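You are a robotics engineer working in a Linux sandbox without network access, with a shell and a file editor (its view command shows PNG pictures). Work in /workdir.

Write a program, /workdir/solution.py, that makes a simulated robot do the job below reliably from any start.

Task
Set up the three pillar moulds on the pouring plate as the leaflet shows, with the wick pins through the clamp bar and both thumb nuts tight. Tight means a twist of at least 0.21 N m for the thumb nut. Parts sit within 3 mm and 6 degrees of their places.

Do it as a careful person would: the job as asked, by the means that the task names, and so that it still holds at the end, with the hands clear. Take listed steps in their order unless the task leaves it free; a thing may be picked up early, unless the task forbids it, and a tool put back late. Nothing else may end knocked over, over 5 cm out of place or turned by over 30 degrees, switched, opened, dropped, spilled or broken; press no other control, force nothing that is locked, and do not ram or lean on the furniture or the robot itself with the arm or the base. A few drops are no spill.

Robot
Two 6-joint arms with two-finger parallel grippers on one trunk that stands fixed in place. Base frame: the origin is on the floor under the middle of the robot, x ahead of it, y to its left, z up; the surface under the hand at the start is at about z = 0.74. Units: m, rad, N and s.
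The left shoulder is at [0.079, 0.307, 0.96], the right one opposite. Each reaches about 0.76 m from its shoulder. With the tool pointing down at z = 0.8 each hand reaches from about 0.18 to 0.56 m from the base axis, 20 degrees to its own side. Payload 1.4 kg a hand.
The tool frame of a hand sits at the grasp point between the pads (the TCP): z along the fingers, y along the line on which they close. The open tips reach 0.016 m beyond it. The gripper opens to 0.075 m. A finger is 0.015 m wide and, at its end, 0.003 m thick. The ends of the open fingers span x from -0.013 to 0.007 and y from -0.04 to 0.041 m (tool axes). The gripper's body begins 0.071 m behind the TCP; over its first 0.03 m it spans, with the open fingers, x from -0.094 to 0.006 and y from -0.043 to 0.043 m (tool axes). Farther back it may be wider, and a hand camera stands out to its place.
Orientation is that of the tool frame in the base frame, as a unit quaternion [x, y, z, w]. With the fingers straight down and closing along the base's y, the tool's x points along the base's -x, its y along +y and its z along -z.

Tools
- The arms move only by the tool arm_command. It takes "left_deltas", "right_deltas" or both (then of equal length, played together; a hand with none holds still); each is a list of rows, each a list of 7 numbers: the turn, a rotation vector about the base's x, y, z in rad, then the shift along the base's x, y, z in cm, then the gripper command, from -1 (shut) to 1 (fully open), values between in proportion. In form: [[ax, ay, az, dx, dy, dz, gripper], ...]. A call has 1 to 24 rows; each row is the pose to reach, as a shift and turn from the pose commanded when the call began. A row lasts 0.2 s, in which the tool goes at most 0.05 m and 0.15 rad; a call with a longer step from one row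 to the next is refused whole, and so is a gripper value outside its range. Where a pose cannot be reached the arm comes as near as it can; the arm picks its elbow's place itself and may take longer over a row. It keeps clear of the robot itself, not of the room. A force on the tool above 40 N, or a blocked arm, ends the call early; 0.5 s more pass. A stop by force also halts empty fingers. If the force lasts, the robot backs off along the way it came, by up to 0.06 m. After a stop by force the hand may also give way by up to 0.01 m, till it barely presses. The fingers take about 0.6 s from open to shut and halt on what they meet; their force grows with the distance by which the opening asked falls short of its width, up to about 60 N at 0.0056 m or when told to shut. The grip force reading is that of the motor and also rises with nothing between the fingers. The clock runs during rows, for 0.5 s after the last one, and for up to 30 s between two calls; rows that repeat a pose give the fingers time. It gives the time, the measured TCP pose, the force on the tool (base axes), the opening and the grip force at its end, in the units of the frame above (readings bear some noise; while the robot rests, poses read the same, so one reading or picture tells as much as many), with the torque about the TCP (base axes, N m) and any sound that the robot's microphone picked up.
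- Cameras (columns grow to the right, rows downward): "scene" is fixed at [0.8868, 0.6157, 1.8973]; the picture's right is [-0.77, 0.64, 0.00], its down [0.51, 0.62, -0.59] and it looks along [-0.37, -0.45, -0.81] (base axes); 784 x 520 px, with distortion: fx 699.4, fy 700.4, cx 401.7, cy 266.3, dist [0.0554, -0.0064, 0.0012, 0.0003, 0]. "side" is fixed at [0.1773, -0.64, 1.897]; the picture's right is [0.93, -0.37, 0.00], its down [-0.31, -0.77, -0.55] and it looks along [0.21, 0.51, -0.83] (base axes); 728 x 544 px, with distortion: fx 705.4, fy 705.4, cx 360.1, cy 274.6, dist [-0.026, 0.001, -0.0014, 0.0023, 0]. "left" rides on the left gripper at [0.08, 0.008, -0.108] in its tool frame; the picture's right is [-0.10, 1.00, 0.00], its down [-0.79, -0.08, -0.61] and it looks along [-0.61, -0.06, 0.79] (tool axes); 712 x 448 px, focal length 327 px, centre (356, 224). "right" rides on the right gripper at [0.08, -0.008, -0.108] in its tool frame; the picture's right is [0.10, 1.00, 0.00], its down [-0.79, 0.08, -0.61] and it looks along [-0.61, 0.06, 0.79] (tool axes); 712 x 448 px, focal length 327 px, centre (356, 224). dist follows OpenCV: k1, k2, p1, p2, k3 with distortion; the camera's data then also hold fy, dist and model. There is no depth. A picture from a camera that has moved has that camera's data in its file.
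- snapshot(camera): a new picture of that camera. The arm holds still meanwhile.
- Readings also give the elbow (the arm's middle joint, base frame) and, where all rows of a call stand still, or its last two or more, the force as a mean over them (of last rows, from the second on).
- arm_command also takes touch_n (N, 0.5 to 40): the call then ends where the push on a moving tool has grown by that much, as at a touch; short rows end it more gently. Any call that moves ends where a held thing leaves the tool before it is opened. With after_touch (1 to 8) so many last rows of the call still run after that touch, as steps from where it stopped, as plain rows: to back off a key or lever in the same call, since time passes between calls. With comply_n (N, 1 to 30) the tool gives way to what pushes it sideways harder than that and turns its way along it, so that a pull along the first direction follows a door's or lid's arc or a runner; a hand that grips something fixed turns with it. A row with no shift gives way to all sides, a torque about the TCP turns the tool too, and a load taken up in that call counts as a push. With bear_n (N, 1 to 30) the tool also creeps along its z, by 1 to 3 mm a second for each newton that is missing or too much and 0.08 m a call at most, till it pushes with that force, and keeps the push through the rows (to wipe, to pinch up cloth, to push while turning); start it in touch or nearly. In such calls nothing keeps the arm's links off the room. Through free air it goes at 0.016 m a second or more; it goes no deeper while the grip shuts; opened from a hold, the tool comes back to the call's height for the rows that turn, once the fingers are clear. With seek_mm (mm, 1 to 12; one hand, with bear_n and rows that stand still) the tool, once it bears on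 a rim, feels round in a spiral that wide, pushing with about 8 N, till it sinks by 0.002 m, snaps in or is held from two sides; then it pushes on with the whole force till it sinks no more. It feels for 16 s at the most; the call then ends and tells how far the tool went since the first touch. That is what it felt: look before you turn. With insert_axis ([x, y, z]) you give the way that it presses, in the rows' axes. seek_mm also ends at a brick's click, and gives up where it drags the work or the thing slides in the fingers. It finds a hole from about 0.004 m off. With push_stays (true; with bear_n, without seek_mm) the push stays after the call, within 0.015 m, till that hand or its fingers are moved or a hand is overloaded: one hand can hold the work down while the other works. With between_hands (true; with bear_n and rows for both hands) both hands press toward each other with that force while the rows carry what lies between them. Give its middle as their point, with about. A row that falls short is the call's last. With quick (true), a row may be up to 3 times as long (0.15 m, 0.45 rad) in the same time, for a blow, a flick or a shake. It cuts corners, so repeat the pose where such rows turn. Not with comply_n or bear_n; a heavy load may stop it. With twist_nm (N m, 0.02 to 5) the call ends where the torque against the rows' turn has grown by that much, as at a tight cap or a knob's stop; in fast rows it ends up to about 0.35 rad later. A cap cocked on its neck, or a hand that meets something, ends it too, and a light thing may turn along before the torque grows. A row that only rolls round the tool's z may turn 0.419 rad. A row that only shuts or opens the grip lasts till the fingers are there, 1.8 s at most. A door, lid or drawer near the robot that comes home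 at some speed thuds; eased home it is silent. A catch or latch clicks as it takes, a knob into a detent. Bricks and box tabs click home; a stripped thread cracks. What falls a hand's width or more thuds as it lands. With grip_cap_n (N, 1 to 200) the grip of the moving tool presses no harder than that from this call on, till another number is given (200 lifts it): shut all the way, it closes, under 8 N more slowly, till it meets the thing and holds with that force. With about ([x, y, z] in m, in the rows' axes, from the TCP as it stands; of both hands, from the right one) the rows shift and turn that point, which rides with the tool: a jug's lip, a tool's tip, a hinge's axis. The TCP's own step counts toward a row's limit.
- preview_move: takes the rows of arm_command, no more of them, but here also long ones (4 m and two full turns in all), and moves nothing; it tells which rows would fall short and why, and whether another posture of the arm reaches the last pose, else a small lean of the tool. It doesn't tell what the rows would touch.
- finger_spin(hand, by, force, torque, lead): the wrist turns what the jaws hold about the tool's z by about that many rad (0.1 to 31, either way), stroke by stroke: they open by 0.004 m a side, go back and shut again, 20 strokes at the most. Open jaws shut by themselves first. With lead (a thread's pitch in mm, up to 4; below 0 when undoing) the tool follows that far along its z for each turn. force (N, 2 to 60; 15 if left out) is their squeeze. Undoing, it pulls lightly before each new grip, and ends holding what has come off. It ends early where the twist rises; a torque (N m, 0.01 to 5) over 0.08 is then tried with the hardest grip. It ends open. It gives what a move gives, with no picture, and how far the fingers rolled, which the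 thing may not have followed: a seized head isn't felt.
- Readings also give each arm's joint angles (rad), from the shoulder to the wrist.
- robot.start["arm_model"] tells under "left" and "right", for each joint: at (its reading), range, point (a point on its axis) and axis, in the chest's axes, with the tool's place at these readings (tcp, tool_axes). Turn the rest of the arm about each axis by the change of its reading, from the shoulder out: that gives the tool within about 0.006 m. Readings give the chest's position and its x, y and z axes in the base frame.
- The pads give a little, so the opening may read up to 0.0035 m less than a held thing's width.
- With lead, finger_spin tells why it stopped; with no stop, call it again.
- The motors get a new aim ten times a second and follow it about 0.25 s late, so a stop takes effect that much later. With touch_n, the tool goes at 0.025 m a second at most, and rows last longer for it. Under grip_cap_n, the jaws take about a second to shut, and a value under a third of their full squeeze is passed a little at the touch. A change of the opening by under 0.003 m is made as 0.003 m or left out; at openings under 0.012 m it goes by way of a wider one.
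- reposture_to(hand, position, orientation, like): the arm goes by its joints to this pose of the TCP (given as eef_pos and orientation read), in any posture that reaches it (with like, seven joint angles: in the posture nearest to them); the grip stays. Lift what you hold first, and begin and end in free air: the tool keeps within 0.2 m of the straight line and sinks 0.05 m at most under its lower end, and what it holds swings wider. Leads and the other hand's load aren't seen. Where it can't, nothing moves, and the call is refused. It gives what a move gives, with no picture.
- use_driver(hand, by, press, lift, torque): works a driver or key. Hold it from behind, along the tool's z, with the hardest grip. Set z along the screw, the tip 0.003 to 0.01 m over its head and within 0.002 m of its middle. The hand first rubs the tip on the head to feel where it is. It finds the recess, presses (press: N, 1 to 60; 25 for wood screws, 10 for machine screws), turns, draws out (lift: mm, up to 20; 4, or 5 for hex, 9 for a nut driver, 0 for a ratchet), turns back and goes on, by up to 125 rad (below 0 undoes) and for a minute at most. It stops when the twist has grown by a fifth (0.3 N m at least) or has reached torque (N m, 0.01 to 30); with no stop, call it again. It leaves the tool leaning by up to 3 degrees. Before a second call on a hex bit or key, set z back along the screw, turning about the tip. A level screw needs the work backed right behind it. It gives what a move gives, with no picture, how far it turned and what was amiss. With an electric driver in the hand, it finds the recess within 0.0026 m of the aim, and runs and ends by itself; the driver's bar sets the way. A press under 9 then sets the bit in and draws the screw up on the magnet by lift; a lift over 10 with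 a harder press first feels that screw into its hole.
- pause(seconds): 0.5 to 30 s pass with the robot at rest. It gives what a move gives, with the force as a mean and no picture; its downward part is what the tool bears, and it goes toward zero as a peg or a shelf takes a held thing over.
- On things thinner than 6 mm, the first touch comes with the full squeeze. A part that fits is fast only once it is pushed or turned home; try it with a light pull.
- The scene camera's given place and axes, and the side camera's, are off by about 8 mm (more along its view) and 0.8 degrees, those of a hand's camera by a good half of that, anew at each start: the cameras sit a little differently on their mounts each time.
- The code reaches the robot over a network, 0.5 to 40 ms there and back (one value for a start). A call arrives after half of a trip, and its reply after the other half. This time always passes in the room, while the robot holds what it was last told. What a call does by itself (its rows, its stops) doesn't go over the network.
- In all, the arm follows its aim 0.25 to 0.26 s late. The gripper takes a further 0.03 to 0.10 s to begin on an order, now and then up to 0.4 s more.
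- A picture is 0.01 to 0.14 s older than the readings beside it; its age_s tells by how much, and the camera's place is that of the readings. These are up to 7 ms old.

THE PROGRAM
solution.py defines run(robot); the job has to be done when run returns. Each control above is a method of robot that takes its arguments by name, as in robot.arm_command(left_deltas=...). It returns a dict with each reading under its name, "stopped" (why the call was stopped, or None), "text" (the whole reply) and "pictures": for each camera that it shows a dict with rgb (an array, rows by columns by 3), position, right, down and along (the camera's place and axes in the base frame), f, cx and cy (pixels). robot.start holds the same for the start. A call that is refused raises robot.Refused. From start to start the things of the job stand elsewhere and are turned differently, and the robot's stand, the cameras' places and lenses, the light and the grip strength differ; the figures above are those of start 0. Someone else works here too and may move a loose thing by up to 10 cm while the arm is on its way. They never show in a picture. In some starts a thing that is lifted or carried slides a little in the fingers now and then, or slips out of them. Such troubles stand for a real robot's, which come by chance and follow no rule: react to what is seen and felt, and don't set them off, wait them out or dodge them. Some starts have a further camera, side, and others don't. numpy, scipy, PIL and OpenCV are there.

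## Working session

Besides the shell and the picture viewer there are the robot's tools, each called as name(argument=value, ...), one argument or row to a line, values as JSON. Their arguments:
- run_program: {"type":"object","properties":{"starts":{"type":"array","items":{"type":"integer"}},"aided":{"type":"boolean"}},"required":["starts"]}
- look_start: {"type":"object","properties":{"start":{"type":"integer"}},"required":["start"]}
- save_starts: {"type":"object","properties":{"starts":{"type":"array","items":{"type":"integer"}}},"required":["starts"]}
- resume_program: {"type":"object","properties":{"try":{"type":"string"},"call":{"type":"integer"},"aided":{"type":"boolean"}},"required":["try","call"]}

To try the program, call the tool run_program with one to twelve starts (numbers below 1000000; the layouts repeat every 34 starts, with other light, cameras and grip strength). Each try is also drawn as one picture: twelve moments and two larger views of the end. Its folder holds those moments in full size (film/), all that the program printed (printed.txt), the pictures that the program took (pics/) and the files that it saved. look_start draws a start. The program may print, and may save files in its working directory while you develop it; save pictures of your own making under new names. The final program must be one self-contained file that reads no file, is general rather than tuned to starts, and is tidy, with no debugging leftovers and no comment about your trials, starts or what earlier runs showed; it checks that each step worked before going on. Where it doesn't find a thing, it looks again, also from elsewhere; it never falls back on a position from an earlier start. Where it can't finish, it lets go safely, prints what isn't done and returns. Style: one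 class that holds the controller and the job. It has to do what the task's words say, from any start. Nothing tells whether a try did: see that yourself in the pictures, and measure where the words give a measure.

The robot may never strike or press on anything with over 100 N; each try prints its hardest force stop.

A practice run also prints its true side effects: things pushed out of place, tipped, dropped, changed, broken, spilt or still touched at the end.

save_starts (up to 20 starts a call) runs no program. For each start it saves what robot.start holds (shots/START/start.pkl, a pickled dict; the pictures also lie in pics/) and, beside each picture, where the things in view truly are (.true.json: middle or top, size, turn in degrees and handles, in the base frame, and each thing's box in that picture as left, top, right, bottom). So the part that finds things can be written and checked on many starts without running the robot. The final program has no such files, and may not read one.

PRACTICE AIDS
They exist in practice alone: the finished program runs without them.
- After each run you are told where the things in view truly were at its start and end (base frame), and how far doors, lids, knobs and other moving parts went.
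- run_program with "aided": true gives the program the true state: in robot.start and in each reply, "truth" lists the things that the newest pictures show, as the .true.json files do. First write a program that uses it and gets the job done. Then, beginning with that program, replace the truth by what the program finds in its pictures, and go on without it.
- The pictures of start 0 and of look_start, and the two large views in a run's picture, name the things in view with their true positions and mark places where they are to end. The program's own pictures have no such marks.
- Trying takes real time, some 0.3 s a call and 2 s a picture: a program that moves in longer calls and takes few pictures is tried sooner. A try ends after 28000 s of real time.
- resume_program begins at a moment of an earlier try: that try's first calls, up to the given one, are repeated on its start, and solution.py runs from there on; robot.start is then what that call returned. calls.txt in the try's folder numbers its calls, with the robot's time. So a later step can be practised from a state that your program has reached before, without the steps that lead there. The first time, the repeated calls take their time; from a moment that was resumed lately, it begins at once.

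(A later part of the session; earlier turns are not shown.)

```bash
cd /workdir && cat src/c_vision.py
```

```text
    # ---- Seeing ----

    def view(self, arm, picture):
        """Prepares a hand camera's picture. The small error of the arm's model is partly new in each."""
        keep = .7 * np.exp(-np.linalg.norm(gap(arm.seen_at, arm.reading) * [1, 1, 1, 200, 200, 200]) / 50)
        block = arm.tool.block
        arm.tool.T = twist(keep * gap(np.eye(4), arm.tool.T))
        self.P[block] *= keep
        self.P[:, block] *= keep
        self.P[block, block] += (1 - keep ** 2) * spread(.5, .5, .12, .12)
        arm.seen_at = arm.reading
        image = cv2.GaussianBlur(picture['rgb'].astype(np.float32), (0, 0), .5)
        gx, gy = (cv2.Sobel(image, cv2.CV_32F, dx, 1 - dx) / 8 for dx in (1, 0))
        xx, xy, yy = (gx * gx).sum(2), (gx * gy).sum(2), (gy * gy).sum(2)
        grain = cv2.GaussianBlur(np.dstack([xx - yy, 2 * xy]) / (xx + yy + 8 ** 2)[..., None], (0, 0), 1.8)
        return Record(arm=arm, image=image, grain=grain, f=picture['f'], centre=np.array([picture['cx'], picture['cy']]) - .5,
                      hand=gripper(round(arm.opening) + (arm.load is not None)))

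    @staticmethod
    def pixels(view, points):
        return view.f * points[..., :2] / np.maximum(points[..., 2:], 1) + view.centre

    @staticmethod
    def inside(view, uv, margin=3):
        return ((uv > margin) & (uv < np.array(view.image.shape[1::-1]) - 1 - margin)).all(-1)

    def blockers(self, view, thing=None):
        """What may hide a thing: shapes with their poses in the camera's frame."""
        back = inv(self.where(view.arm.camera))
        other = self.other(view.arm)
        return [(t.shape, back @ self.where(t)) for t in self.things if t is not thing] + [
            (view.hand, inv(view.arm.camera.T)), (gripper(round(other.opening)), back @ self.where(other.tool))]

    def outline(self, view, shape, blockers, T):
        """The visible edge samples of a shape at pose T in the camera's frame, and which share of it they are."""
        eye, edges = inv(T)[:3, 3], [shape.edges]
        for radius, z0, z1, x in shape.rods:
            out = eye[:2] - [x, 0]
            if np.linalg.norm(out) > 1.05 * radius:
                for angle in np.arctan2(out[1], out[0]) + np.array([-1, 1]) * np.arccos(radius / np.linalg.norm(out)):
                    foot = [x + radius * np.cos(angle), radius * np.sin(angle)]
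                    edges.append(line([*foot, z0], [*foot, z1], 3.))
        edges = np.vstack(edges)
        if shape is not view.hand:
            edges = edges[~hidden(shape, edges[:, :3], eye)]
        points = put(T, edges[:, :3])
        shown = (points[:, 2] > 20) & self.inside(view, self.pixels(view, points))
        rays = points / np.linalg.norm(points, axis=1)[:, None]
        for other, U in blockers:
            middle = put(U, other.middle)[0]
            near = shown & (np.linalg.norm(np.cross(rays, middle), axis=1) < other.radius + 3)
            if near.any():
                shown[near] = ~hidden(other, put(inv(U), points[near]), inv(U)[:3, 3])
        edges, points = edges[shown], points[shown]
        along = 10 * (self.pixels(view, points + .1 * edges[:, 3:6] @ T[:3, :3].T) - self.pixels(view, points))
        scale = np.linalg.norm(along, axis=1) + 1e-9
        nx, ny = along[:, ::-1].T * [[-1], [1]] / scale
        return Record(points=edges[:, :3], normals=np.c_[nx, ny], grain=np.c_[nx * nx - ny * ny, 2 * nx * ny],
                      weights=np.minimum(scale * edges[:, 6] / 3, 1), share=shown.mean() if len(shown) else 0)

    def slopes(self, view, edge, T):
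        """How each sample moves across its edge in the picture as the shape moves in its own axes."""
        points = put(T, edge.points)
        across = view.f / points[:, 2:] * np.c_[edge.normals, -(edge.normals * points[:, :2]).sum(1) / points[:, 2]]
        across = across @ T[:3, :3]
        return self.pixels(view, points), np.c_[across, np.cross(edge.points, across)]

    @staticmethod
    def ridges(view, uv, normals, reach):
        """Colour steps along each sample's normal: their distances and how clear they are."""
        offsets = np.arange(-reach - 1, reach + 1.1, .5)
        grid = uv[:, None] + offsets[:, None] * normals[:, None]
        lines = [cv2.remap(view.image, (grid + k * normals[:, None, ::-1] * [1, -1]).astype(np.float32), None,
                           cv2.INTER_CUBIC, borderMode=cv2.BORDER_REPLICATE) for k in (-1, 0, 1)]
        profile = sum(lines) / 3
        slope = np.linalg.norm(profile[:, 2:] - profile[:, :-2], axis=2)
        a, b, c = slope[:, :-2], slope[:, 1:-1], slope[:, 2:]
        askew = np.linalg.norm(lines[2] - lines[0], axis=2)[:, 2:-2] / 2
        clear = np.where((b > a) & (b >= c) & (b > 3), b ** 2 / (b ** 2 + 7 ** 2 + 6 * askew ** 2), 0)
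        best = np.argsort(-clear, 1)[:, :5]
        places = offsets[2:-2] + .25 * (a - c) / np.minimum(a - 2 * b + c, -1e-6)
        return np.take_along_axis(places, best, 1), np.take_along_axis(clear, best, 1)

    def fit(self, view, trace, T, S, x):
        """Draws an outline onto the picture's edges, from T moved by x on, with S as the prior covariance of x."""
        result = Record(score=0., x=x, size=0., share=0.)
        for widths in ((2.5, 2.5, 2, 1.6, 1.3), (1.2, 1, .8, .7, .7, .7)):
            U = T @ twist(x)
            edge = trace(U)
            if edge.weights.sum() < 6:
                return result
            start = self.pixels(view, put(U, edge.points))
            places, clear = self.ridges(view, start, edge.normals, int(3 * widths[0]))
            for width in widths:
                uv, J = self.slopes(view, edge, T @ twist(x))
                off = places - ((uv - start) * edge.normals).sum(1)[:, None]
                match = clear * np.exp(-.5 * (off / width) ** 2)
                total = match.sum(1)
                weights = edge.weights * total / (total + .3)
                H = J.T @ (J * weights[:, None]) / (1.3 * width) ** 2
                pull = J.T @ (edge.weights * (match * off).sum(1) / (total + .3)) / (1.3 * width) ** 2 + H @ x
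                x = S @ np.linalg.solve(np.eye(6) + H @ S, pull)
        parallel = (edge.normals @ edge.normals.T) ** 16 @ edge.weights     # so that no one straight edge makes the score
        score = np.average(total / (total + .3), weights=edge.weights / (parallel + 3) ** .75)
        return Record(score=score, x=x, H=H, pull=pull, size=edge.weights.sum(), share=edge.share)

    def rate(self, view, edge, poses):
        """How well the grain of the picture runs along an outline at each of many poses."""
        some = slice(None, None, 1 + len(edge.points) // 90)
        grain = cv2.remap(view.grain, self.pixels(view, put(poses, edge.points[some])).astype(np.float32), None, cv2.INTER_LINEAR)
        return grain.reshape(len(poses), -1) @ (edge.grain[some] * edge.weights[some, None]).ravel() / edge.weights[some].sum()

    def doubt(self, view, edge, T, S):
        """By how many pixels an outline may be off."""
        J = self.slopes(view, edge, T)[1]
        return np.sqrt(np.einsum('ij,jk,ik->i', J, S, J).mean()) if edge.weights.sum() > 6 else 0

    def hunt(self, view, trace, T, S):
        """The best fit of an outline whose pose is T give or take S; trace gives the outline for a pose."""
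        edge = trace(T)
        starts, doubt = [np.zeros(6)], self.doubt(view, edge, T, S)
        if doubt > 2.2:
            J = self.slopes(view, edge, T)[1]
            values, vectors = np.linalg.eigh(S)
            root = vectors * np.sqrt(np.maximum(values, 0))
            X = 1.3 * self.dice.standard_normal((int(min(300 * doubt, 8000)), 6)) @ root.T
            for jitter in (.3, .15, .07):
                elite = X[np.argsort(-self.rate(view, edge, T @ twist(X)))[:40]]
                X = np.vstack([elite, np.repeat(elite, 25, 0) + jitter * self.dice.standard_normal((1000, 6)) @ root.T])
            for x in X[np.argsort(-self.rate(view, edge, T @ twist(X)))[:300]]:
                if len(starts) < 4 and all(np.std(J @ (x - s)) > 2 for s in starts):
                    starts.append(x)
        return max((self.fit(view, trace, T, S, x) for x in starts), key=lambda f: f.score)

    def expect(self, view, node):
        """A node's pose in the camera's frame, how that changes with the state, and its covariance."""
        (W, J), (C, JC) = self.locate(node), self.locate(view.arm.camera)
        G = J - adjoint(inv(W) @ C) @ JC
        return inv(C) @ W, G, G @ self.P @ G.T

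    def accept(self, G, found, bias, depth=0):
        """Feeds a fit to the filter, allowing for a bias, in mm, that all its edges share, and for a covariance in depth."""
        soften = inv(np.eye(6) + found.H @ (spread(bias, bias, bias / 2, bias / 2) + depth))
        self.correct(G, soften @ found.H, soften @ found.pull)

    def see_fingers(self, view):
        """Measures from the open fingers how the camera sits on its mount."""
        camera = view.arm.camera
        T = inv(camera.T)
        G = np.zeros((6, len(self.P)))
        G[:, camera.block] = -adjoint(camera.T)
        found = self.hunt(view, partial(self.outline, view, view.hand, []), T, G @ self.P @ G.T)
        if found.score > .55:
            self.accept(G, found, .5)
        return found.score > .55

    def measure(self, view, thing):
        """Fits one thing to the picture. Returns the score, or None where too little of it shows."""
        T, G, S = self.expect(view, thing)
        trace = partial(self.outline, view, thing.shape, self.blockers(view, thing))
        share = trace(T).share
        if share < (.25 if thing.shape.radius < 100 else .025):
            return None
        slack = self.slack(thing) * (share > .2)
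        found = self.hunt(view, trace, T, S + slack)
        if thing.parent is not None and not thing.placed and thing is not self.plate and found.score < view.arm.clarity:
            wide = 12 * slack + spread(0, 2 + thing.shape.middle[2] / 5 * (thing is view.arm.load), 2, 0)
            slid = self.hunt(view, trace, T, S + wide)
            found, slack = (slid, wide) if slid.score > found.score + .03 else (found, slack)
        if found.size < 15:
            return None
        if thing.name == 'thumb nut' and thing.name in self.strayed and not thing.placed and thing is not view.arm.load and share > .6:
            F = flip(thing.shape)       # a fallen nut looks much the same either way up
            A = adjoint(F)
            if self.hunt(view, trace, T @ F, A @ (S + 4 * slack) @ A.T).score > found.score + .025:
                self.reset(thing, thing.T @ F, thing.parent, A @ (self.P[thing.block, thing.block] + 4 * slack) @ A.T)
                self.lost.append(self.where(thing)[:3, 3])
                return self.measure(view, thing)
        score = found.score / view.arm.clarity + FAINT * (thing is self.plate)
        if score > GOOD:
            view.arm.fits += 1
            view.arm.clarity += (found.score - view.arm.clarity) / min(view.arm.fits + 4, 25)
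            ray = np.r_[inv(T)[:3, 3], 0, 0, 0] * GLARE * (thing is view.arm.load and thing.name == 'wick pin')
            depth = np.outer(ray, ray)
            blur = inv(found.H + 1e-6 * np.eye(6)) + spread(.3, .3, .2, .2) + depth
            if found.x @ np.linalg.solve(S + blur, found.x) > 14:
                self.P[thing.block, thing.block] += 4 * slack
            self.accept(G, found, np.linalg.norm(T[:3, 3]) / 1500, depth)
        return score

    def align(self, view, things):
        """Fits all standing things as one to find the hand's own pose, which the joints' play may put further off than usual."""
        T, G, S = self.expect(view, things[0])
        members = [(t.shape, self.blockers(view, t), inv(self.where(things[0])) @ self.where(t)) for t in things]

        def trace(U):
            edges = [self.outline(view, shape, [(s, U @ inv(T) @ B) for s, B in blockers[:-2]] + blockers[-2:], U @ link)
                     for shape, blockers, link in members]
            return Record(points=np.vstack([put(link, e.points) for e, (_, _, link) in zip(edges, members)]), share=1.,
                          **{key: np.concatenate([vars(e)[key] for e in edges]) for key in ('normals', 'grain', 'weights')})

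        block, play = view.arm.tool.block, spread(2, 2, .3, .3)
        found, edge = self.hunt(view, trace, T, S + G[:, block] @ play @ G[:, block].T), trace(T)
        doubt, shift = (self.doubt(view, edge, T, C) for C in (S, np.outer(found.x, found.x)))
        if found.score < (.64 if doubt > 3 else .8) * view.arm.clarity or found.size < 60:
            return doubt <= 3
        if shift > 1.5 * doubt:
            self.P[block, block] += play
        self.accept(G, found, .7)
        return True

    def slack(self, thing):
        """How far a thing may have shifted since the last picture: on the board, or between the fingers."""
        if thing.placed:
            return np.zeros((6, 6))
        if thing.parent is None or thing.parent is self.plate:
            return self.resting(1, 1, thing.T)
        A = adjoint(inv(thing.T) @ pose(PAD))
        return A @ np.diag(np.square([1, .2, 1, .2 * DEG, 1.5 * DEG, .3 * DEG])) @ A.T

    def study(self, view):
        """Measures every thing near the camera, the most prominent first. Returns whether the picture fits as a whole."""
        eye, load = self.where(view.arm.camera)[:3, 3], view.arm.load
        if load is not None and load.shape.soft:
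            load.shape = squeezed(self.kit[load.name], (view.arm.opening + .6) / load.shape.width)
        for thing in self.things:
            thing.score, thing.distance = None, np.linalg.norm(self.where(thing)[:3, 3] - eye)
        near = sorted((t for t in self.things if t.distance < 330 + 2 * t.shape.radius), key=lambda t: t.distance / t.shape.radius)
        standing = [t for t in near if t.parent is None or t.parent is self.plate]
        if standing and not self.align(view, standing):
            return False
        for thing in near:
            thing.score = self.measure(view, thing)
        scores = [t.score for t in standing if t.score is not None]
        if len(scores) > 1 and np.percentile(scores, 70) < GOOD * .9:
            return False
        for thing in near:
            if thing.parent is None and thing is not self.plate and thing.score is not None:
                thing.trust += .4 * (thing.score - thing.trust)
                if thing.score < GOOD / 2 and thing.name not in self.strayed:
                    self.forget(thing)
        return True

    def tinted(self, view, name, T):
        """Whether the picture has a part's colour where the part would be."""
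        uv = self.pixels(view, put(T, self.kit[name].tone))
        uv = uv[self.inside(view, uv)].astype(int)
        if not len(uv):
            return False
        hue, saturation, _ = cv2.cvtColor(np.median(view.image[uv[:, 1], uv[:, 0]], 0)[None, None] / 255, cv2.COLOR_RGB2HSV)[0, 0]
        if name not in HUES:
            return saturation < .45
        return saturation > .3 and abs((hue - HUES[name] + 180) % 360 - 180) < 22

    def picture(self, arm):
        return self.robot.snapshot(camera=arm.hand)['pictures'][arm.hand]

    def look(self, arm):
        """Takes and studies a picture; where it fits badly, another one, with less trust in the hand's and the plate's pose."""
        for again in (True, False):
            view = self.view(arm, self.picture(arm))
            if not arm.mounted and arm.opening > OPEN - 2:
                arm.mounted = self.see_fingers(view)
            view.aligned = self.study(view)
            if view.aligned or not again:
                return view
            self.P[arm.tool.block, arm.tool.block] += spread(6, 6, 1.5, 1.5)
            if self.plate is not None and self.plate.parent is None:
                self.P[self.plate.block, self.plate.block] += spread(4, 0, 0, 2)
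            self.play(arm, [arm.aim])

    # ---- Finding ----

    def leads(self, view, name, spots, rests, anywhere):
        """The most promising poses of a kind of part within 30 mm of the spots, in any of some poses of rest."""
        shape, hands, back = self.kit[name], self.blockers(view)[-2:], inv(self.where(view.arm.camera))
        grid, leads = np.mgrid[-30:31:3, -30:31:3, :1].reshape(3, -1).T, []
        for spot in spots:
            shifts = twist(np.c_[grid, 0 * grid][anywhere | self.vacant(spot + grid)])
            for rest in rests if len(shifts) else ():
                W = shifted(rest, spot)
                edge = self.outline(view, shape, hands, back @ W)
                if edge.share > .3 and edge.weights.sum() > 12:
                    rates = self.rate(view, edge, back @ shifts @ W)
                    leads.append((rates.max(), shifts[rates.argmax()] @ W))
        best, count = [], 24 if anywhere else 8
        for _, W in sorted(leads, key=lambda lead: -lead[0])[:5 * count]:
            if sum(np.linalg.norm((W - other)[:3, 3]) < 15 for other in best) < count / 4 and self.tinted(view, name, back @ W):
                best.append(W)
        return best[:count]

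    def scan(self, view, name, spots, yaws):
        """Fits of a kind of part that stands on the board near one of the spots."""
        camera, J = self.locate(view.arm.camera)
        trace, finds = partial(self.outline, view, self.kit[name], self.blockers(view)), []
        for W in self.leads(view, name, spots, [pose(yaw=yaw) for yaw in yaws], False):
            T = inv(camera) @ W
            G = adjoint(inv(T)) @ J
            S = self.resting(2.5, np.ptp(yaws[:2]) / DEG / 2) + G @ self.P @ G.T * np.outer(*2 * [[0, 0, 1, 1, 1, 0]])
            fit = self.hunt(view, trace, T, S)
            if fit.score > min(.51, .82 * view.arm.clarity) and fit.share > (.35 if name == 'plate' else .5) and fit.size > 12:
                finds.append(Record(name=name, fit=fit, merit=fit.score, seen=T @ twist(fit.x),
                                    W=upright(W @ twist(fit.x)), S=self.resting(3, 3)))
        return finds

    def scan_fallen(self, view, name, spots):
        """Fits of a kind of part that has fallen over or onto something, made of edges that no known thing explains."""
        shape, back, known = self.kit[name], inv(self.where(view.arm.camera)), np.zeros_like(view.grain)
        for thing in self.things:
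            T = back @ self.where(thing)
            edge = self.outline(view, thing.shape, self.blockers(view, thing), T)
            for uv, grain in zip(self.pixels(view, put(T, edge.points)), edge.grain):
                cv2.circle(known, uv.round().astype(int).tolist(), 2, grain.tolist(), -1)
        view = Record(**{**vars(view), 'grain': view.grain - .7 * known * np.maximum((known * view.grain).sum(2, keepdims=True), 0)})
        rests = [lying(shape, yaw, lean, np.pi / 2 if lean > 1 else self.dice.uniform(0, 2 * np.pi))
                 for lean in shape.leans for yaw in np.arange(0, 360, 10 if shape.sides or lean % np.pi else 360) * DEG]
        trace, finds, A = partial(self.outline, view, shape, self.blockers(view)), [], adjoint(pose(shape.middle))
        for W in self.leads(view, name, spots, rests, True):
            T = back @ W
            ray = np.r_[inv(T)[:3, 3] - shape.middle, 0, 0, 0] / 20
            fit = self.hunt(view, trace, T, A @ spread(2.5, 2.5, 6, 10 * bool(shape.sides)) @ A.T + np.outer(ray, ray))
            W, T = W @ twist(fit.x), T @ twist(fit.x)
            if fit.score > .8 * view.arm.clarity and fit.share > .5 and fit.size > 12 and put(W, shape.cloud)[:, 2].min() > BOARD - 12:
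                edge = trace(T)
                u, v = self.pixels(view, put(T, edge.points)).round().astype(int).T
                fresh = 1 - np.maximum((known[v, u] * edge.grain).sum(1), 0).mean()
                at_rim = (np.abs(put(inv(self.site) @ W, shape.middle)[0, :2] - BOARD_MIDDLE) > BOARD_HALF - 15).any()
                S = A @ spread(4, 4, 12, 10 * bool(shape.sides)) @ A.T + np.outer(ray, ray)
                finds.append(Record(name=name, merit=fit.score * fresh * (1 - .25 * at_rim), W=W, S=S @ inv(np.eye(6) + fit.H @ S / 100)))
        return [find for find in finds if find.merit > .68 * view.arm.clarity]

    def shows(self, thing):
        """Whether a thing shows clearly from two more sides."""
        scores = []
        for turns in ((-1, -.6), (.6, 1)):
            if min(scores, default=1) > GOOD and self.peer(put(self.where(thing), thing.shape.middle)[0], turns) and thing.score:
                scores.append(thing.score)
        return bool(scores) and np.mean(scores) > SURE and min(scores) > GOOD

    def confirm(self, finds):
        """Takes the best few of some doubtful fits as things, if a closer look bears them out."""
        tried = []
        for find in sorted(finds, key=lambda f: -f.merit):
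            middle = put(find.W, self.kit[find.name].middle)[0]
            if find.name in self.missing() and len(tried) < 4 and all(np.linalg.norm(middle - other) > 15 for other in tried):
                tried.append(middle)
                thing = self.add_thing(find.name, find.W, find.S)
                if not self.shows(thing):
                    self.things = [t for t in self.things if t is not thing]

    def vacant(self, points, margin=8, skip=None):
        """Whether points lie clear of the known things' footprints."""
        free = np.ones(len(points), bool)
        for thing in self.things:
            if thing.parent is None and thing is not skip:
                sides = ConvexHull(put(self.where(thing), thing.shape.cloud)[:, :2]).equations
                free &= (points[:, :2] @ sides[:, :2].T + sides[:, 2]).max(1) > margin
        return free

    def missing(self):
        return [name for name, count in NEEDED.items() if sum(t.name == name for t in self.things) < count]

    def adopt(self, view, finds):
        """Takes the best of the fits as the things that are missing."""
        for find in sorted(finds, key=lambda f: -f.fit.score):
            W = self.where(view.arm.camera) @ find.seen
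            if find.name in self.missing() and self.vacant(W[None, :3, 3])[0]:
                T, G, _ = self.expect(view, self.add_thing(find.name, upright(W), self.resting(30, 20)))
                find.fit.pull = find.fit.H @ gap(np.eye(4), inv(T) @ find.seen)
                self.accept(G, find.fit, .4)

    def peer(self, point, turns=(-.5, 0, .5), hands=HANDS):
        """Looks at a point of the board from above all things, with the hand that gets there best."""
        options = []
        for arm in (self.arms[hand] for hand in hands):
            out = np.arctan2(*(point - arm.points[0])[1::-1])
            for tilt in np.arange(0, 51, 10) * DEG:
                poses = np.array([pose(point, pointing(tilt, out + turn)) @ pose([10, 0, -200 / np.cos(tilt)]) for turn in turns])
                options += [(cost + 2 * tilt, arm, T) for cost, T in zip(self.strain(arm, poses), poses) if cost < np.inf]
        for _, arm, T in sorted(options, key=lambda option: option[0])[:4]:
            arm.grip = OPEN if arm.load is None else arm.grip
            if self.reach(arm, T):
                return self.look(arm)
        return None

    def find_plate(self, askew=12):
        """Searches for the plate, which lies across the robot's way give or take so many degrees."""
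        def fits(point, spots):
            view = self.peer(point, hands=HANDS[:1])
            yaws = np.add.outer([-90, 90], np.arange(-askew, askew + 1, 3)) * DEG
            return view, [find for way in yaws if view for find in self.scan(view, 'plate', point + spots, way)]

        for x, y in ((460, 170), (460, 310), (460, 30), (580, 170), (380, 170), (580, 310), (580, 30)):
            finds = fits(np.array([x, y, BOARD]), np.mgrid[-60:121:60, -120:121:60, :1].reshape(3, -1).T)[1]
            if finds:
                self.adopt(*fits(max(finds, key=lambda find: find.merit).W[:3, 3], np.zeros((1, 3))))
            if 'plate' not in self.missing():
                return self.things[-1]
        raise RuntimeError('the pouring plate is not to be seen')

    def find_plate_again(self):
        if self.peer(self.where(self.plate)[:3, 3]) and (self.plate.score or 0) < SURE + FAINT:
            rack = [t for t in self.things if t is self.plate or t.parent is self.plate]
            self.things = [t for t in self.things if not any(t is part for part in rack)]
            try:
                self.plate = self.find_plate(30)
            finally:
                self.things += [t for t in rack if t.parent is not None or t is self.plate]
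            for thing in rack:
                thing.parent = thing.parent and self.plate
        self.plate.astray = False

    def in_sight(self, view, points):
        """Which points of the base frame a picture shows, well inside its frame and not too far off."""
        camera = self.where(view.arm.camera)
        seen = put(inv(camera), points)
        shown = (seen[:, 2] > 20) & self.inside(view, self.pixels(view, seen), 22) & (np.linalg.norm(seen, axis=1) < 400)
        for shape, U in self.blockers(view):
            shown &= ~hidden(shape, put(inv(U), seen), inv(U)[:3, 3])
        return shown

    def search(self, view, spots, fallen):
        """Searches a picture near the spots for the missing parts. Where any is found, every kind gets a trial, and the best wins."""
        def standing(names, spots):
            return [find for name in names for find in self.scan(view, name, spots, self.headings(name))]

        finds = standing(self.missing(), spots[spots[:, 2] < BOARD + 1])
        finds += standing(list(NEEDED)[1:], np.unique([[*find.W[:2, 3].round(-1), BOARD] for find in finds], axis=0))
        finds = [find for find in finds
                 if not any(other.merit > find.merit and np.linalg.norm((other.W - find.W)[:3, 3]) < 15 for other in finds)]
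        self.adopt(view, [find for find in finds if find.merit > .96 * view.arm.clarity])
        self.confirm([find for find in finds if self.vacant(find.W[None, :3, 3])[0]]
                     + [find for name in self.missing() if fallen for find in self.scan_fallen(view, name, spots)])

    def find(self, near, fallen=True):
        """Searches the board and the top of the rack for the loose parts that are missing, from the point near outward.

        A loose part that has lately shown badly may be a mistake for a missing one, so it is searched for as well.
        """
        tiles = put(self.site, np.mgrid[-360:361:60, -210:91:60, :1].reshape(3, -1).T) * [1, 1, 0] + [0, 0, BOARD]
        top = 121 if 'clamp bar on' in self.done else 26
        tiles = np.vstack([tiles, put(self.where(self.plate), line([-170, 0, top], [170, 0, top], 48)[:, :3])])
        for turns in ((-.5, 0, .5), (-1.3, -1, 1, 1.3)):
            unseen, point = np.ones(len(tiles), bool), np.r_[near[:2], BOARD]
            if self.missing():
                self.things = [t for t in self.things if t.trust > .85 or t.parent is not None]
            while self.missing() and unseen.any():
                view = self.peer(point, turns + self.dice.uniform(-.2, .2, 1))
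                if view and view.aligned:
                    shown = self.in_sight(view, tiles + [0, 0, 20])
                    self.search(view, tiles[shown], fallen)
                    unseen &= ~shown
                unseen &= np.linalg.norm(tiles - point, axis=1) > 45
                costs = np.linalg.norm(tiles - point, axis=1) + .5 * np.linalg.norm(tiles - near, axis=1)
                first = tiles[np.where(unseen, costs, np.inf).argmin()]
                point = tiles[unseen & (np.linalg.norm(tiles - first, axis=1) < 130)].mean(0) if unseen.any() else point
                unseen &= (tiles != first).any(1) | (np.linalg.norm(first - point) < 45)
            fallen = True

    def headings(self, name):
        sides = self.kit[name].sides
        count = 45 if name == 'clamp bar' else 24 // sides if sides else 1
        return heading(self.site) + np.arange(count) * 2 * np.pi / max(sides, 1) / count
```

```bash
cd /workdir && cat src/d_motion.py src/e_plan.py
```

```text
    # ---- Moving ----

    def command(self, arm, aims, **options):
        """One call with commanded poses as its rows. Returns whether the arm got through them all."""
        steps = gap(arm.aim, aims)
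        rows = np.c_[steps[:, 3:], steps[:, :3] / 10, np.full(len(steps), 2 * arm.grip / OPEN - 1)]
        self.reply = self.robot.arm_command(**{arm.hand + '_deltas': rows.tolist()}, **options)
        stop = self.reply['stopped'] or ''
        short = any('reach' in key for key in self.reply)
        arm.aim, arm.adrift = aims[-1], arm.adrift or short
        for each in self.arms.values():
            self.read(each)
            if stop:
                each.aim, each.adrift = each.reading, True
        for each in self.arms.values():
            if each.load is not None and (each.opening < .6 * each.held or each is arm and 'left the tool' in stop and not self.holds(arm)):
                thing, each.load = each.load, None
                self.forget(thing)
                self.shaken = True
                raise RuntimeError(f'the {thing.name} slipped out of the fingers')
        require(not stop or 'torque grew' in stop, f'the {arm.hand} arm was stopped')
        return not stop and not short

    def holds(self, arm):
        self.study(self.view(arm, self.picture(arm)))
        return seen(arm.load)

    def play(self, arm, aims, **options):
        """Plays commanded poses, in as many rows and calls as they take."""
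        rows, last = [], arm.aim
        for aim in aims:
            step = gap(last, aim)
            count = 1 + int(max(np.linalg.norm(step[:3]) / 48, np.linalg.norm(step[3:]) / .145) / (3 if 'quick' in options else 1))
            rows += [moved(last, step * (i + 1) / count) for i in range(count)]
            last = aim
        return all(self.command(arm, chunk, **options) for chunk in np.array_split(np.array(rows), (len(rows) + 23) // 24))

    def drive(self, arm, path, free=True, wrench=np.zeros(6), **options):
        """Leads the joints along a path, with each command ahead of its joint by the joint's friction.

        free: nothing is touched on the way, so that what is missing at the end tells of the arm's lag.
        wrench: the force and torque (N, N mm) that the tool is to exert at the end.
        """
        commands, sense, last = [], np.zeros(6), arm.q
        extra = wrench @ self.forward(arm, path[-1])[1] / 1000 / STIFFNESS
        for i, q in enumerate(path):
            sense = np.where(np.abs(q - last) > 7e-4, np.sign(q - last), sense)
            commands.append(q + arm.sag + sense * arm.friction + extra * min(1, (i + 1) / min(len(path), 4)))
            last = q
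        aims = self.forward(arm, np.clip(commands + commands[-1:] * (len(path) > 2), *arm.limits))[0]
        done = self.play(arm, aims, **options)
        if done and free:
            arm.sag = np.clip(arm.sag + .35 * (last - arm.q), -.06, .06)
            arm.friction = np.clip(arm.friction + .06 * sense * (last - arm.q), FRICTION / 3, FRICTION * 2)
        return done

    def glide(self, arm, T, pace=15, **options):
        """Moves the tool straight to the true pose T, by so many mm a row."""
        now = self.where(arm.tool)
        step = gap(now, T)
        count = 1 + int(max(np.linalg.norm(step[:3]) / pace, np.linalg.norm(step[3:]) / .08))
        path, leeway = self.joints_for(arm, np.array([moved(now, step * (i + 1) / count) for i in range(count)]), arm.q)
        return leeway[-1].min() > .01 and self.drive(arm, path, **options)

    def settle(self, arm, T, points, across, up=2.):
        """Brings the tool to T, so that the given points of the tool frame are off by less than across and up."""
        for attempt in range(14):
            off = put(self.where(arm.tool), points) - put(T, points)
            if max(np.linalg.norm(off[:, :2], axis=1).max() / across, np.abs(off[:, 2]).max() / up) < 1 + attempt / 8:
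                return True
            if not self.glide(arm, T):
                break
        return False

    def press(self, arm, T, point, force, rock=0.):
        """Leans on a point of the tool frame straight down with a force, and rocks it round the vertical, as the tool is held at T."""
        pivot, push = pose(put(T, point[None])[0]), np.array([0, 0, -force])
        yaws = rock * np.array([0, 0, 0, 0] + ([1, 1, 1, 0, -1, -1, -1, 0] * 2 if rock else []))
        path = self.joints_for(arm, np.array([pivot @ pose(yaw=yaw) @ inv(pivot) @ T for yaw in yaws]), arm.q)[0]
        return self.drive(arm, path, free=False, wrench=np.r_[push, np.cross(T[:3, :3] @ point, push)])

    def jaws(self, arm, opening, **options):
        arm.grip = min(opening, OPEN)
        self.play(arm, [arm.aim] * 2, **options)

    def surroundings(self, skip):
        """All that a hand has to keep clear of, as convex bodies and as points."""
        things = [(t.shape, self.where(t)) for t in self.things if t is not skip]
        bodies = [carried(W, body) for shape, W in things for body, _ in shape.bodies] + [np.array([[0, 0, 1, BOARD]]), TRUNK]
        if self.site is not None:
            bodies.append(carried(self.site, LEAFLET))
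        return Record(bodies=bodies, cloud=np.vstack([put(W, shape.cloud) for shape, W in things] + [np.zeros((1, 3))]))

    @staticmethod
    def room(poses, opening, load, around):
        """How far a hand and its load stay from the surroundings at each tool pose."""
        hand = gripper(round(opening))
        bodies, cloud = [faces + [0, 0, 0, 3 * (i > 3)] for i, faces in enumerate(hand.faces)], hand.cloud
        if load is not None:
            bodies += [carried(load.T, body) for body, _ in load.shape.bodies]
            cloud = np.vstack([cloud, put(load.T, load.shape.cloud)])
        middle, reach = (cloud.max(0) + cloud.min(0)) / 2, np.ptp(cloud, axis=0) / 2 + 35
        near = (points[(np.abs(points - middle) < reach).all(1)] for points in (put(inv(T), around.cloud) for T in poses))
        return np.minimum(apart(bodies, near), apart(around.bodies, (put(T, cloud) for T in poses)))

    def lane(self, arm, goal, around):
        """The curve of joint angles that keeps a held part low and over bare board, where a fall does it the least harm."""
        load = arm.load
        first, last = self.true_pose(arm, np.array([arm.q, goal])) @ load.T
        ends = np.array([first[:3, 3], last[:3, 3]])

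        def carrying(points):
            far = np.linalg.norm(points[:, None] - ends, axis=2)
            share = far[:, :1] / far.sum(1, keepdims=True)
            return twist(np.c_[points, share * gap(first, last)[3:]]) @ pose(turn=first[:3, :3]) @ inv(load.T), share

        grid = put(self.site, np.mgrid[-360:361:20, -180:61:20, 28:189:20].reshape(3, -1).T)
        detour = np.linalg.norm(grid[:, None, :2] - ends[:, :2], axis=2).sum(1) - np.linalg.norm(ends[0] - ends[1])
        points = np.vstack([ends, grid[detour < 160]])
        poses, share = carrying(points)
        able = self.joints_for(arm, poses, arm.q + share * (goal - arm.q))[1].min(1) > .03
        room = np.zeros(len(points))
        room[able] = self.room(poses[able], arm.opening, load, around)
        harm = sum(~self.vacant(points, load.shape.width / 2 + margin) for margin in (0, 12, 30))
        harm += np.abs(put(inv(self.site), points)[:, 1] + 70) > 80
        cost = (1 + ((points[:, 2] - BOARD) / 50) ** 2) * (1 + harm) + 2e4 * np.exp(-np.maximum(room, 0) / 2.5)
        tree = KDTree(points)
        onward, nodes = dijkstra(tree.sparse_distance_matrix(tree, 36).multiply(cost), indices=1, return_predecessors=True)[1], [0]
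        while onward[nodes[-1]] >= 0:
            nodes.append(onward[nodes[-1]])
        points = np.vstack([points[nodes], ends[1]])
        steps = np.linalg.norm(np.diff(points, axis=0), axis=1)
        poses, share = carrying(gaussian_filter1d(resample(points, steps, np.arange(-30, steps.sum() + 35, 5) / steps.sum()), 2, 0)[::2])
        return self.joints_for(arm, poses, arm.q + share * (goal - arm.q))[0]

    def curves(self, arm, goal, around):
        """Curves of joint angles to the goal, each with the room it needs and its pace: the lane for a load, then ever higher arches."""
        if arm.load is not None:
            yield self.lane(arm, goal, around), 11, 18
        ends, s = np.array([arm.q, goal]), np.linspace(0, 1, 41)[:, None]
        weights, poses = [1, 3, 3, 1] * s ** np.arange(4) * (1 - s) ** np.arange(3, -1, -1), self.true_pose(arm, ends)
        folded = np.c_[ends[:, :1], np.tile([-.1, 1.4, 1.3], (2, 1)), ends[:, 4:]]
        raised = self.joints_for(arm, shifted(poses @ pose([0, 0, -20]), [0, 0, 60]), ends)[0]
        for up in (.28 * (folded - ends), raised - ends):
            for first, second in sorted(np.ndindex(6, 6), key=lambda pair: sum(pair) + max(pair)):
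                yield np.clip(weights @ [arm.q, arm.q + first * up[0], goal + second * up[1], goal], *arm.limits), 20, 26

    def route(self, arm, goal):
        """The joint angles, row by row, of the first curve that leads clear of all things to the goal."""
        around, best = self.surroundings(arm.load), (-np.inf, None)
        around.bodies += [carried(self.where(self.other(arm).tool), faces + [0, 0, 0, 20]) for faces in gripper(OPEN).faces]
        for curve, margin, pace in self.curves(arm, goal, around):
            poses = self.true_pose(arm, curve)
            steps = np.linalg.norm(gap(poses[:-1], poses[1:]) * [1, 1, 1, 300, 300, 300], axis=1)
            length = np.r_[0, np.cumsum(steps)]
            room = self.room(poses, max(arm.grip, arm.opening), arm.load, around)
            need = np.minimum(margin, np.minimum(room[0] + .15 * length, room[-1] + .15 * (length[-1] - length)) - 2)
            spare = (room - need).min() if room.min() > min(3, room[0] - .5, room[-1] - .5) else -np.inf
            if spare > best[0]:
                t = np.linspace(0, 1, 4 + int(length[-1] / pace))[1:]
                best = spare, resample(curve, steps, t * t * (3 - 2 * t))
            if spare > 0:
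                break
        return best[1]

    def anchor(self, arm):
        """Commands an arm to where it is, since a stop or a row that fell short leaves its commanded pose unknown."""
        aim = arm.reading
        self.reply = self.robot.reposture_to(hand=arm.hand, position=(aim[:3, 3] / 1000).tolist(),
                                             orientation=Rotation.from_matrix(aim[:3, :3]).as_quat().tolist(),
                                             like=self.reply[arm.hand + '_joint angles'])
        self.read(arm)
        arm.aim, arm.adrift, arm.sag = aim, False, np.zeros(6)

    def travel(self, arm, goal):
        """Takes an arm through free air to joint angles."""
        if arm.adrift:
            self.anchor(arm)
        path = self.route(arm, goal)
        return path is not None and self.drive(arm, path)

    def reach(self, arm, T):
        """Takes the tool through free air to the true pose T, with the other arm out of the way."""
        self.park(self.other(arm))
        goal, leeway = self.joints_for(arm, T)
        return leeway.min() > .01 and self.travel(arm, goal)

    def park(self, arm):
        goal = np.array([-.7, -.1, 1.7, 1.35, 1.57, 0])
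        return np.abs(arm.q - goal).max() < .1 or self.travel(arm, goal)

    # ---- Planning ----

    def strain(self, arm, poses):
        """How awkward tool poses are for an arm; infinite where it can't take them."""
        q, leeway = self.joints_for(arm, poses)
        cost = np.exp(-leeway / .15).sum(-1) + .08 * q[..., 5] ** 2 + .4 * (q[..., 4] - np.pi / 2) ** 2
        hand = put(self.forward(arm, q)[0], gripper(OPEN).cloud)
        clear = (hand @ TRUNK[:, :3].T - TRUNK[:, 3]).max(-1).min(-1)
        return np.where((leeway.min(-1) > (.06 if arm.load is None else .03)) & (clear > 6), cost + np.exp(-np.abs(clear) / 10), np.inf)

    def stance(self, arm, thing, W, link, rise, opening, margin=.3):
        """The best way for a hand to stand at a part's pose W: its cost, and the turn of the part that goes with it.

        link: the tool's pose in the part's frame. The hand also has to get rise above that and to back away, with a margin.
        At the part itself the fingers may graze what is near, if they hold it already or after mishaps.
        """
        turns = alike(thing.shape)
        turns = turns[(W @ turns @ link)[:, 2, 2] < -.25]       # the fingers point downward
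        if not len(turns):
            return np.inf, None
        at = W @ turns @ link
        poses = np.array([at, shifted(at, [0, 0, rise]), at @ pose([0, 0, -BACK / 2]), at @ pose([0, 0, -BACK])])
        costs, best = self.strain(arm, poses.reshape(-1, 4, 4)).reshape(4, -1).max(0), (np.inf, None)
        around = self.surroundings(thing)
        for k in np.argsort(costs):
            if costs[k] >= best[0]:
                break
            room = self.room(poses[:, k], opening, None, around)
            if room[0] > (.3 - min(self.mishaps, 2.3) if arm.load is None else -2) and room[1:].min() > margin:
                best = min(best, (costs[k] + .1 * max(0, 8 - room.min()), turns[k]), key=lambda b: b[0])
        return best

    def setting(self, arm, W, rise):
        """The turn with which the held part is best set down at the pose W, or None where it cannot be."""
        return self.stance(arm, arm.load, W, inv(arm.load.T), rise, arm.load.shape.width + 6)[1]

    def grips(self, thing, source, tilts=TILTS, spare=18):
        """The ways in which a hand can take a part at a pose, the best first; after repeated mishaps, in a shuffled order."""
        shape, grips = thing.shape, []
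        opening = min(shape.width + (8 if shape.soft else spare), OPEN)
        for tilt, hold, arm in product(tilts, shape.holds, self.arms.values()):
            link = hold @ grip(shape, tilt)
            cost, turn = self.stance(arm, thing, source, link, 20, opening)
            if turn is not None and apart(gripper(opening).faces, [put(inv(link), shape.cloud)]) > 1:
                cost += 2 * abs(tilt) + np.hypot(hold[0, 3], hold[2, 3]) / 50 + self.dice.uniform(0, max(self.mishaps - 1, 0))
                grips.append(Record(cost=cost, arm=arm, link=link, turn=turn, opening=opening))
        return sorted(grips, key=lambda each: each.cost)

    def plan(self, thing, grips, goal, rise, margin=.3):
        """The best of the grips with which a part can also be set down at a pose."""
        best = Record(cost=np.inf)
        for each in grips:
            if each.cost < best.cost:
                cost = each.cost + self.stance(each.arm, thing, goal, each.link, rise, thing.shape.width + 6, margin)[0]
                best = Record(**{**vars(each), 'cost': cost}) if cost < best.cost else best
        return best

    def spots(self, thing, near):
        """Poses on the board where a part would have room, the nearest to a point first; at last, leaning toward the robot."""
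        shape, places = thing.shape, put(self.site, np.mgrid[-330:331:30, -180:61:30, :1].reshape(3, -1).T) * [1, 1, 0] + [0, 0, BOARD]
        stages = [([lying(shape, yaw * DEG, lean, np.pi / 2) for yaw in (180, 150, 210, 120, 240, 90, 270)], 12) for lean in shape.stages]
        for rests, margin in ([pose(yaw=heading(self.site))], 30), *stages:
            for place, rest in product(places[np.argsort(np.linalg.norm(places - near, axis=1))], rests):
                cloud = put(shifted(rest, place), shape.cloud)
                if self.vacant(cloud, margin, thing).all() and np.abs(put(inv(self.site), cloud)[:, 0]).max() < 360:
                    yield shifted(rest, place)

    def swing(self, point):
        """The hand, its grip and the clockwise run of headings with which a nut at a point is best turned."""
        best = Record(value=-np.inf)
        for arm in self.arms.values():
            yaws = np.arctan2(*(point - arm.points[0])[1::-1]) - np.arange(-20, 21) * STEP
            for tilt in TILTS:
                link = grip(self.kit['thumb nut'], tilt)
                poses = np.array([pose(point, yaw=yaw) @ link for yaw in yaws])
                costs = np.maximum(self.strain(arm, poses), self.strain(arm, poses @ pose([0, 0, -30])))
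                for count in (4, 8, 12, 16, 20):
                    worst = np.lib.stride_tricks.sliding_window_view(costs, count + 1).max(1)
                    value = 1.5 * np.log(count) - worst.min() - 2 * tilt
                    if value > best.value:
                        best = Record(value=value, arm=arm, link=link, yaws=yaws[worst.argmin():][:count + 1])
        return best
```

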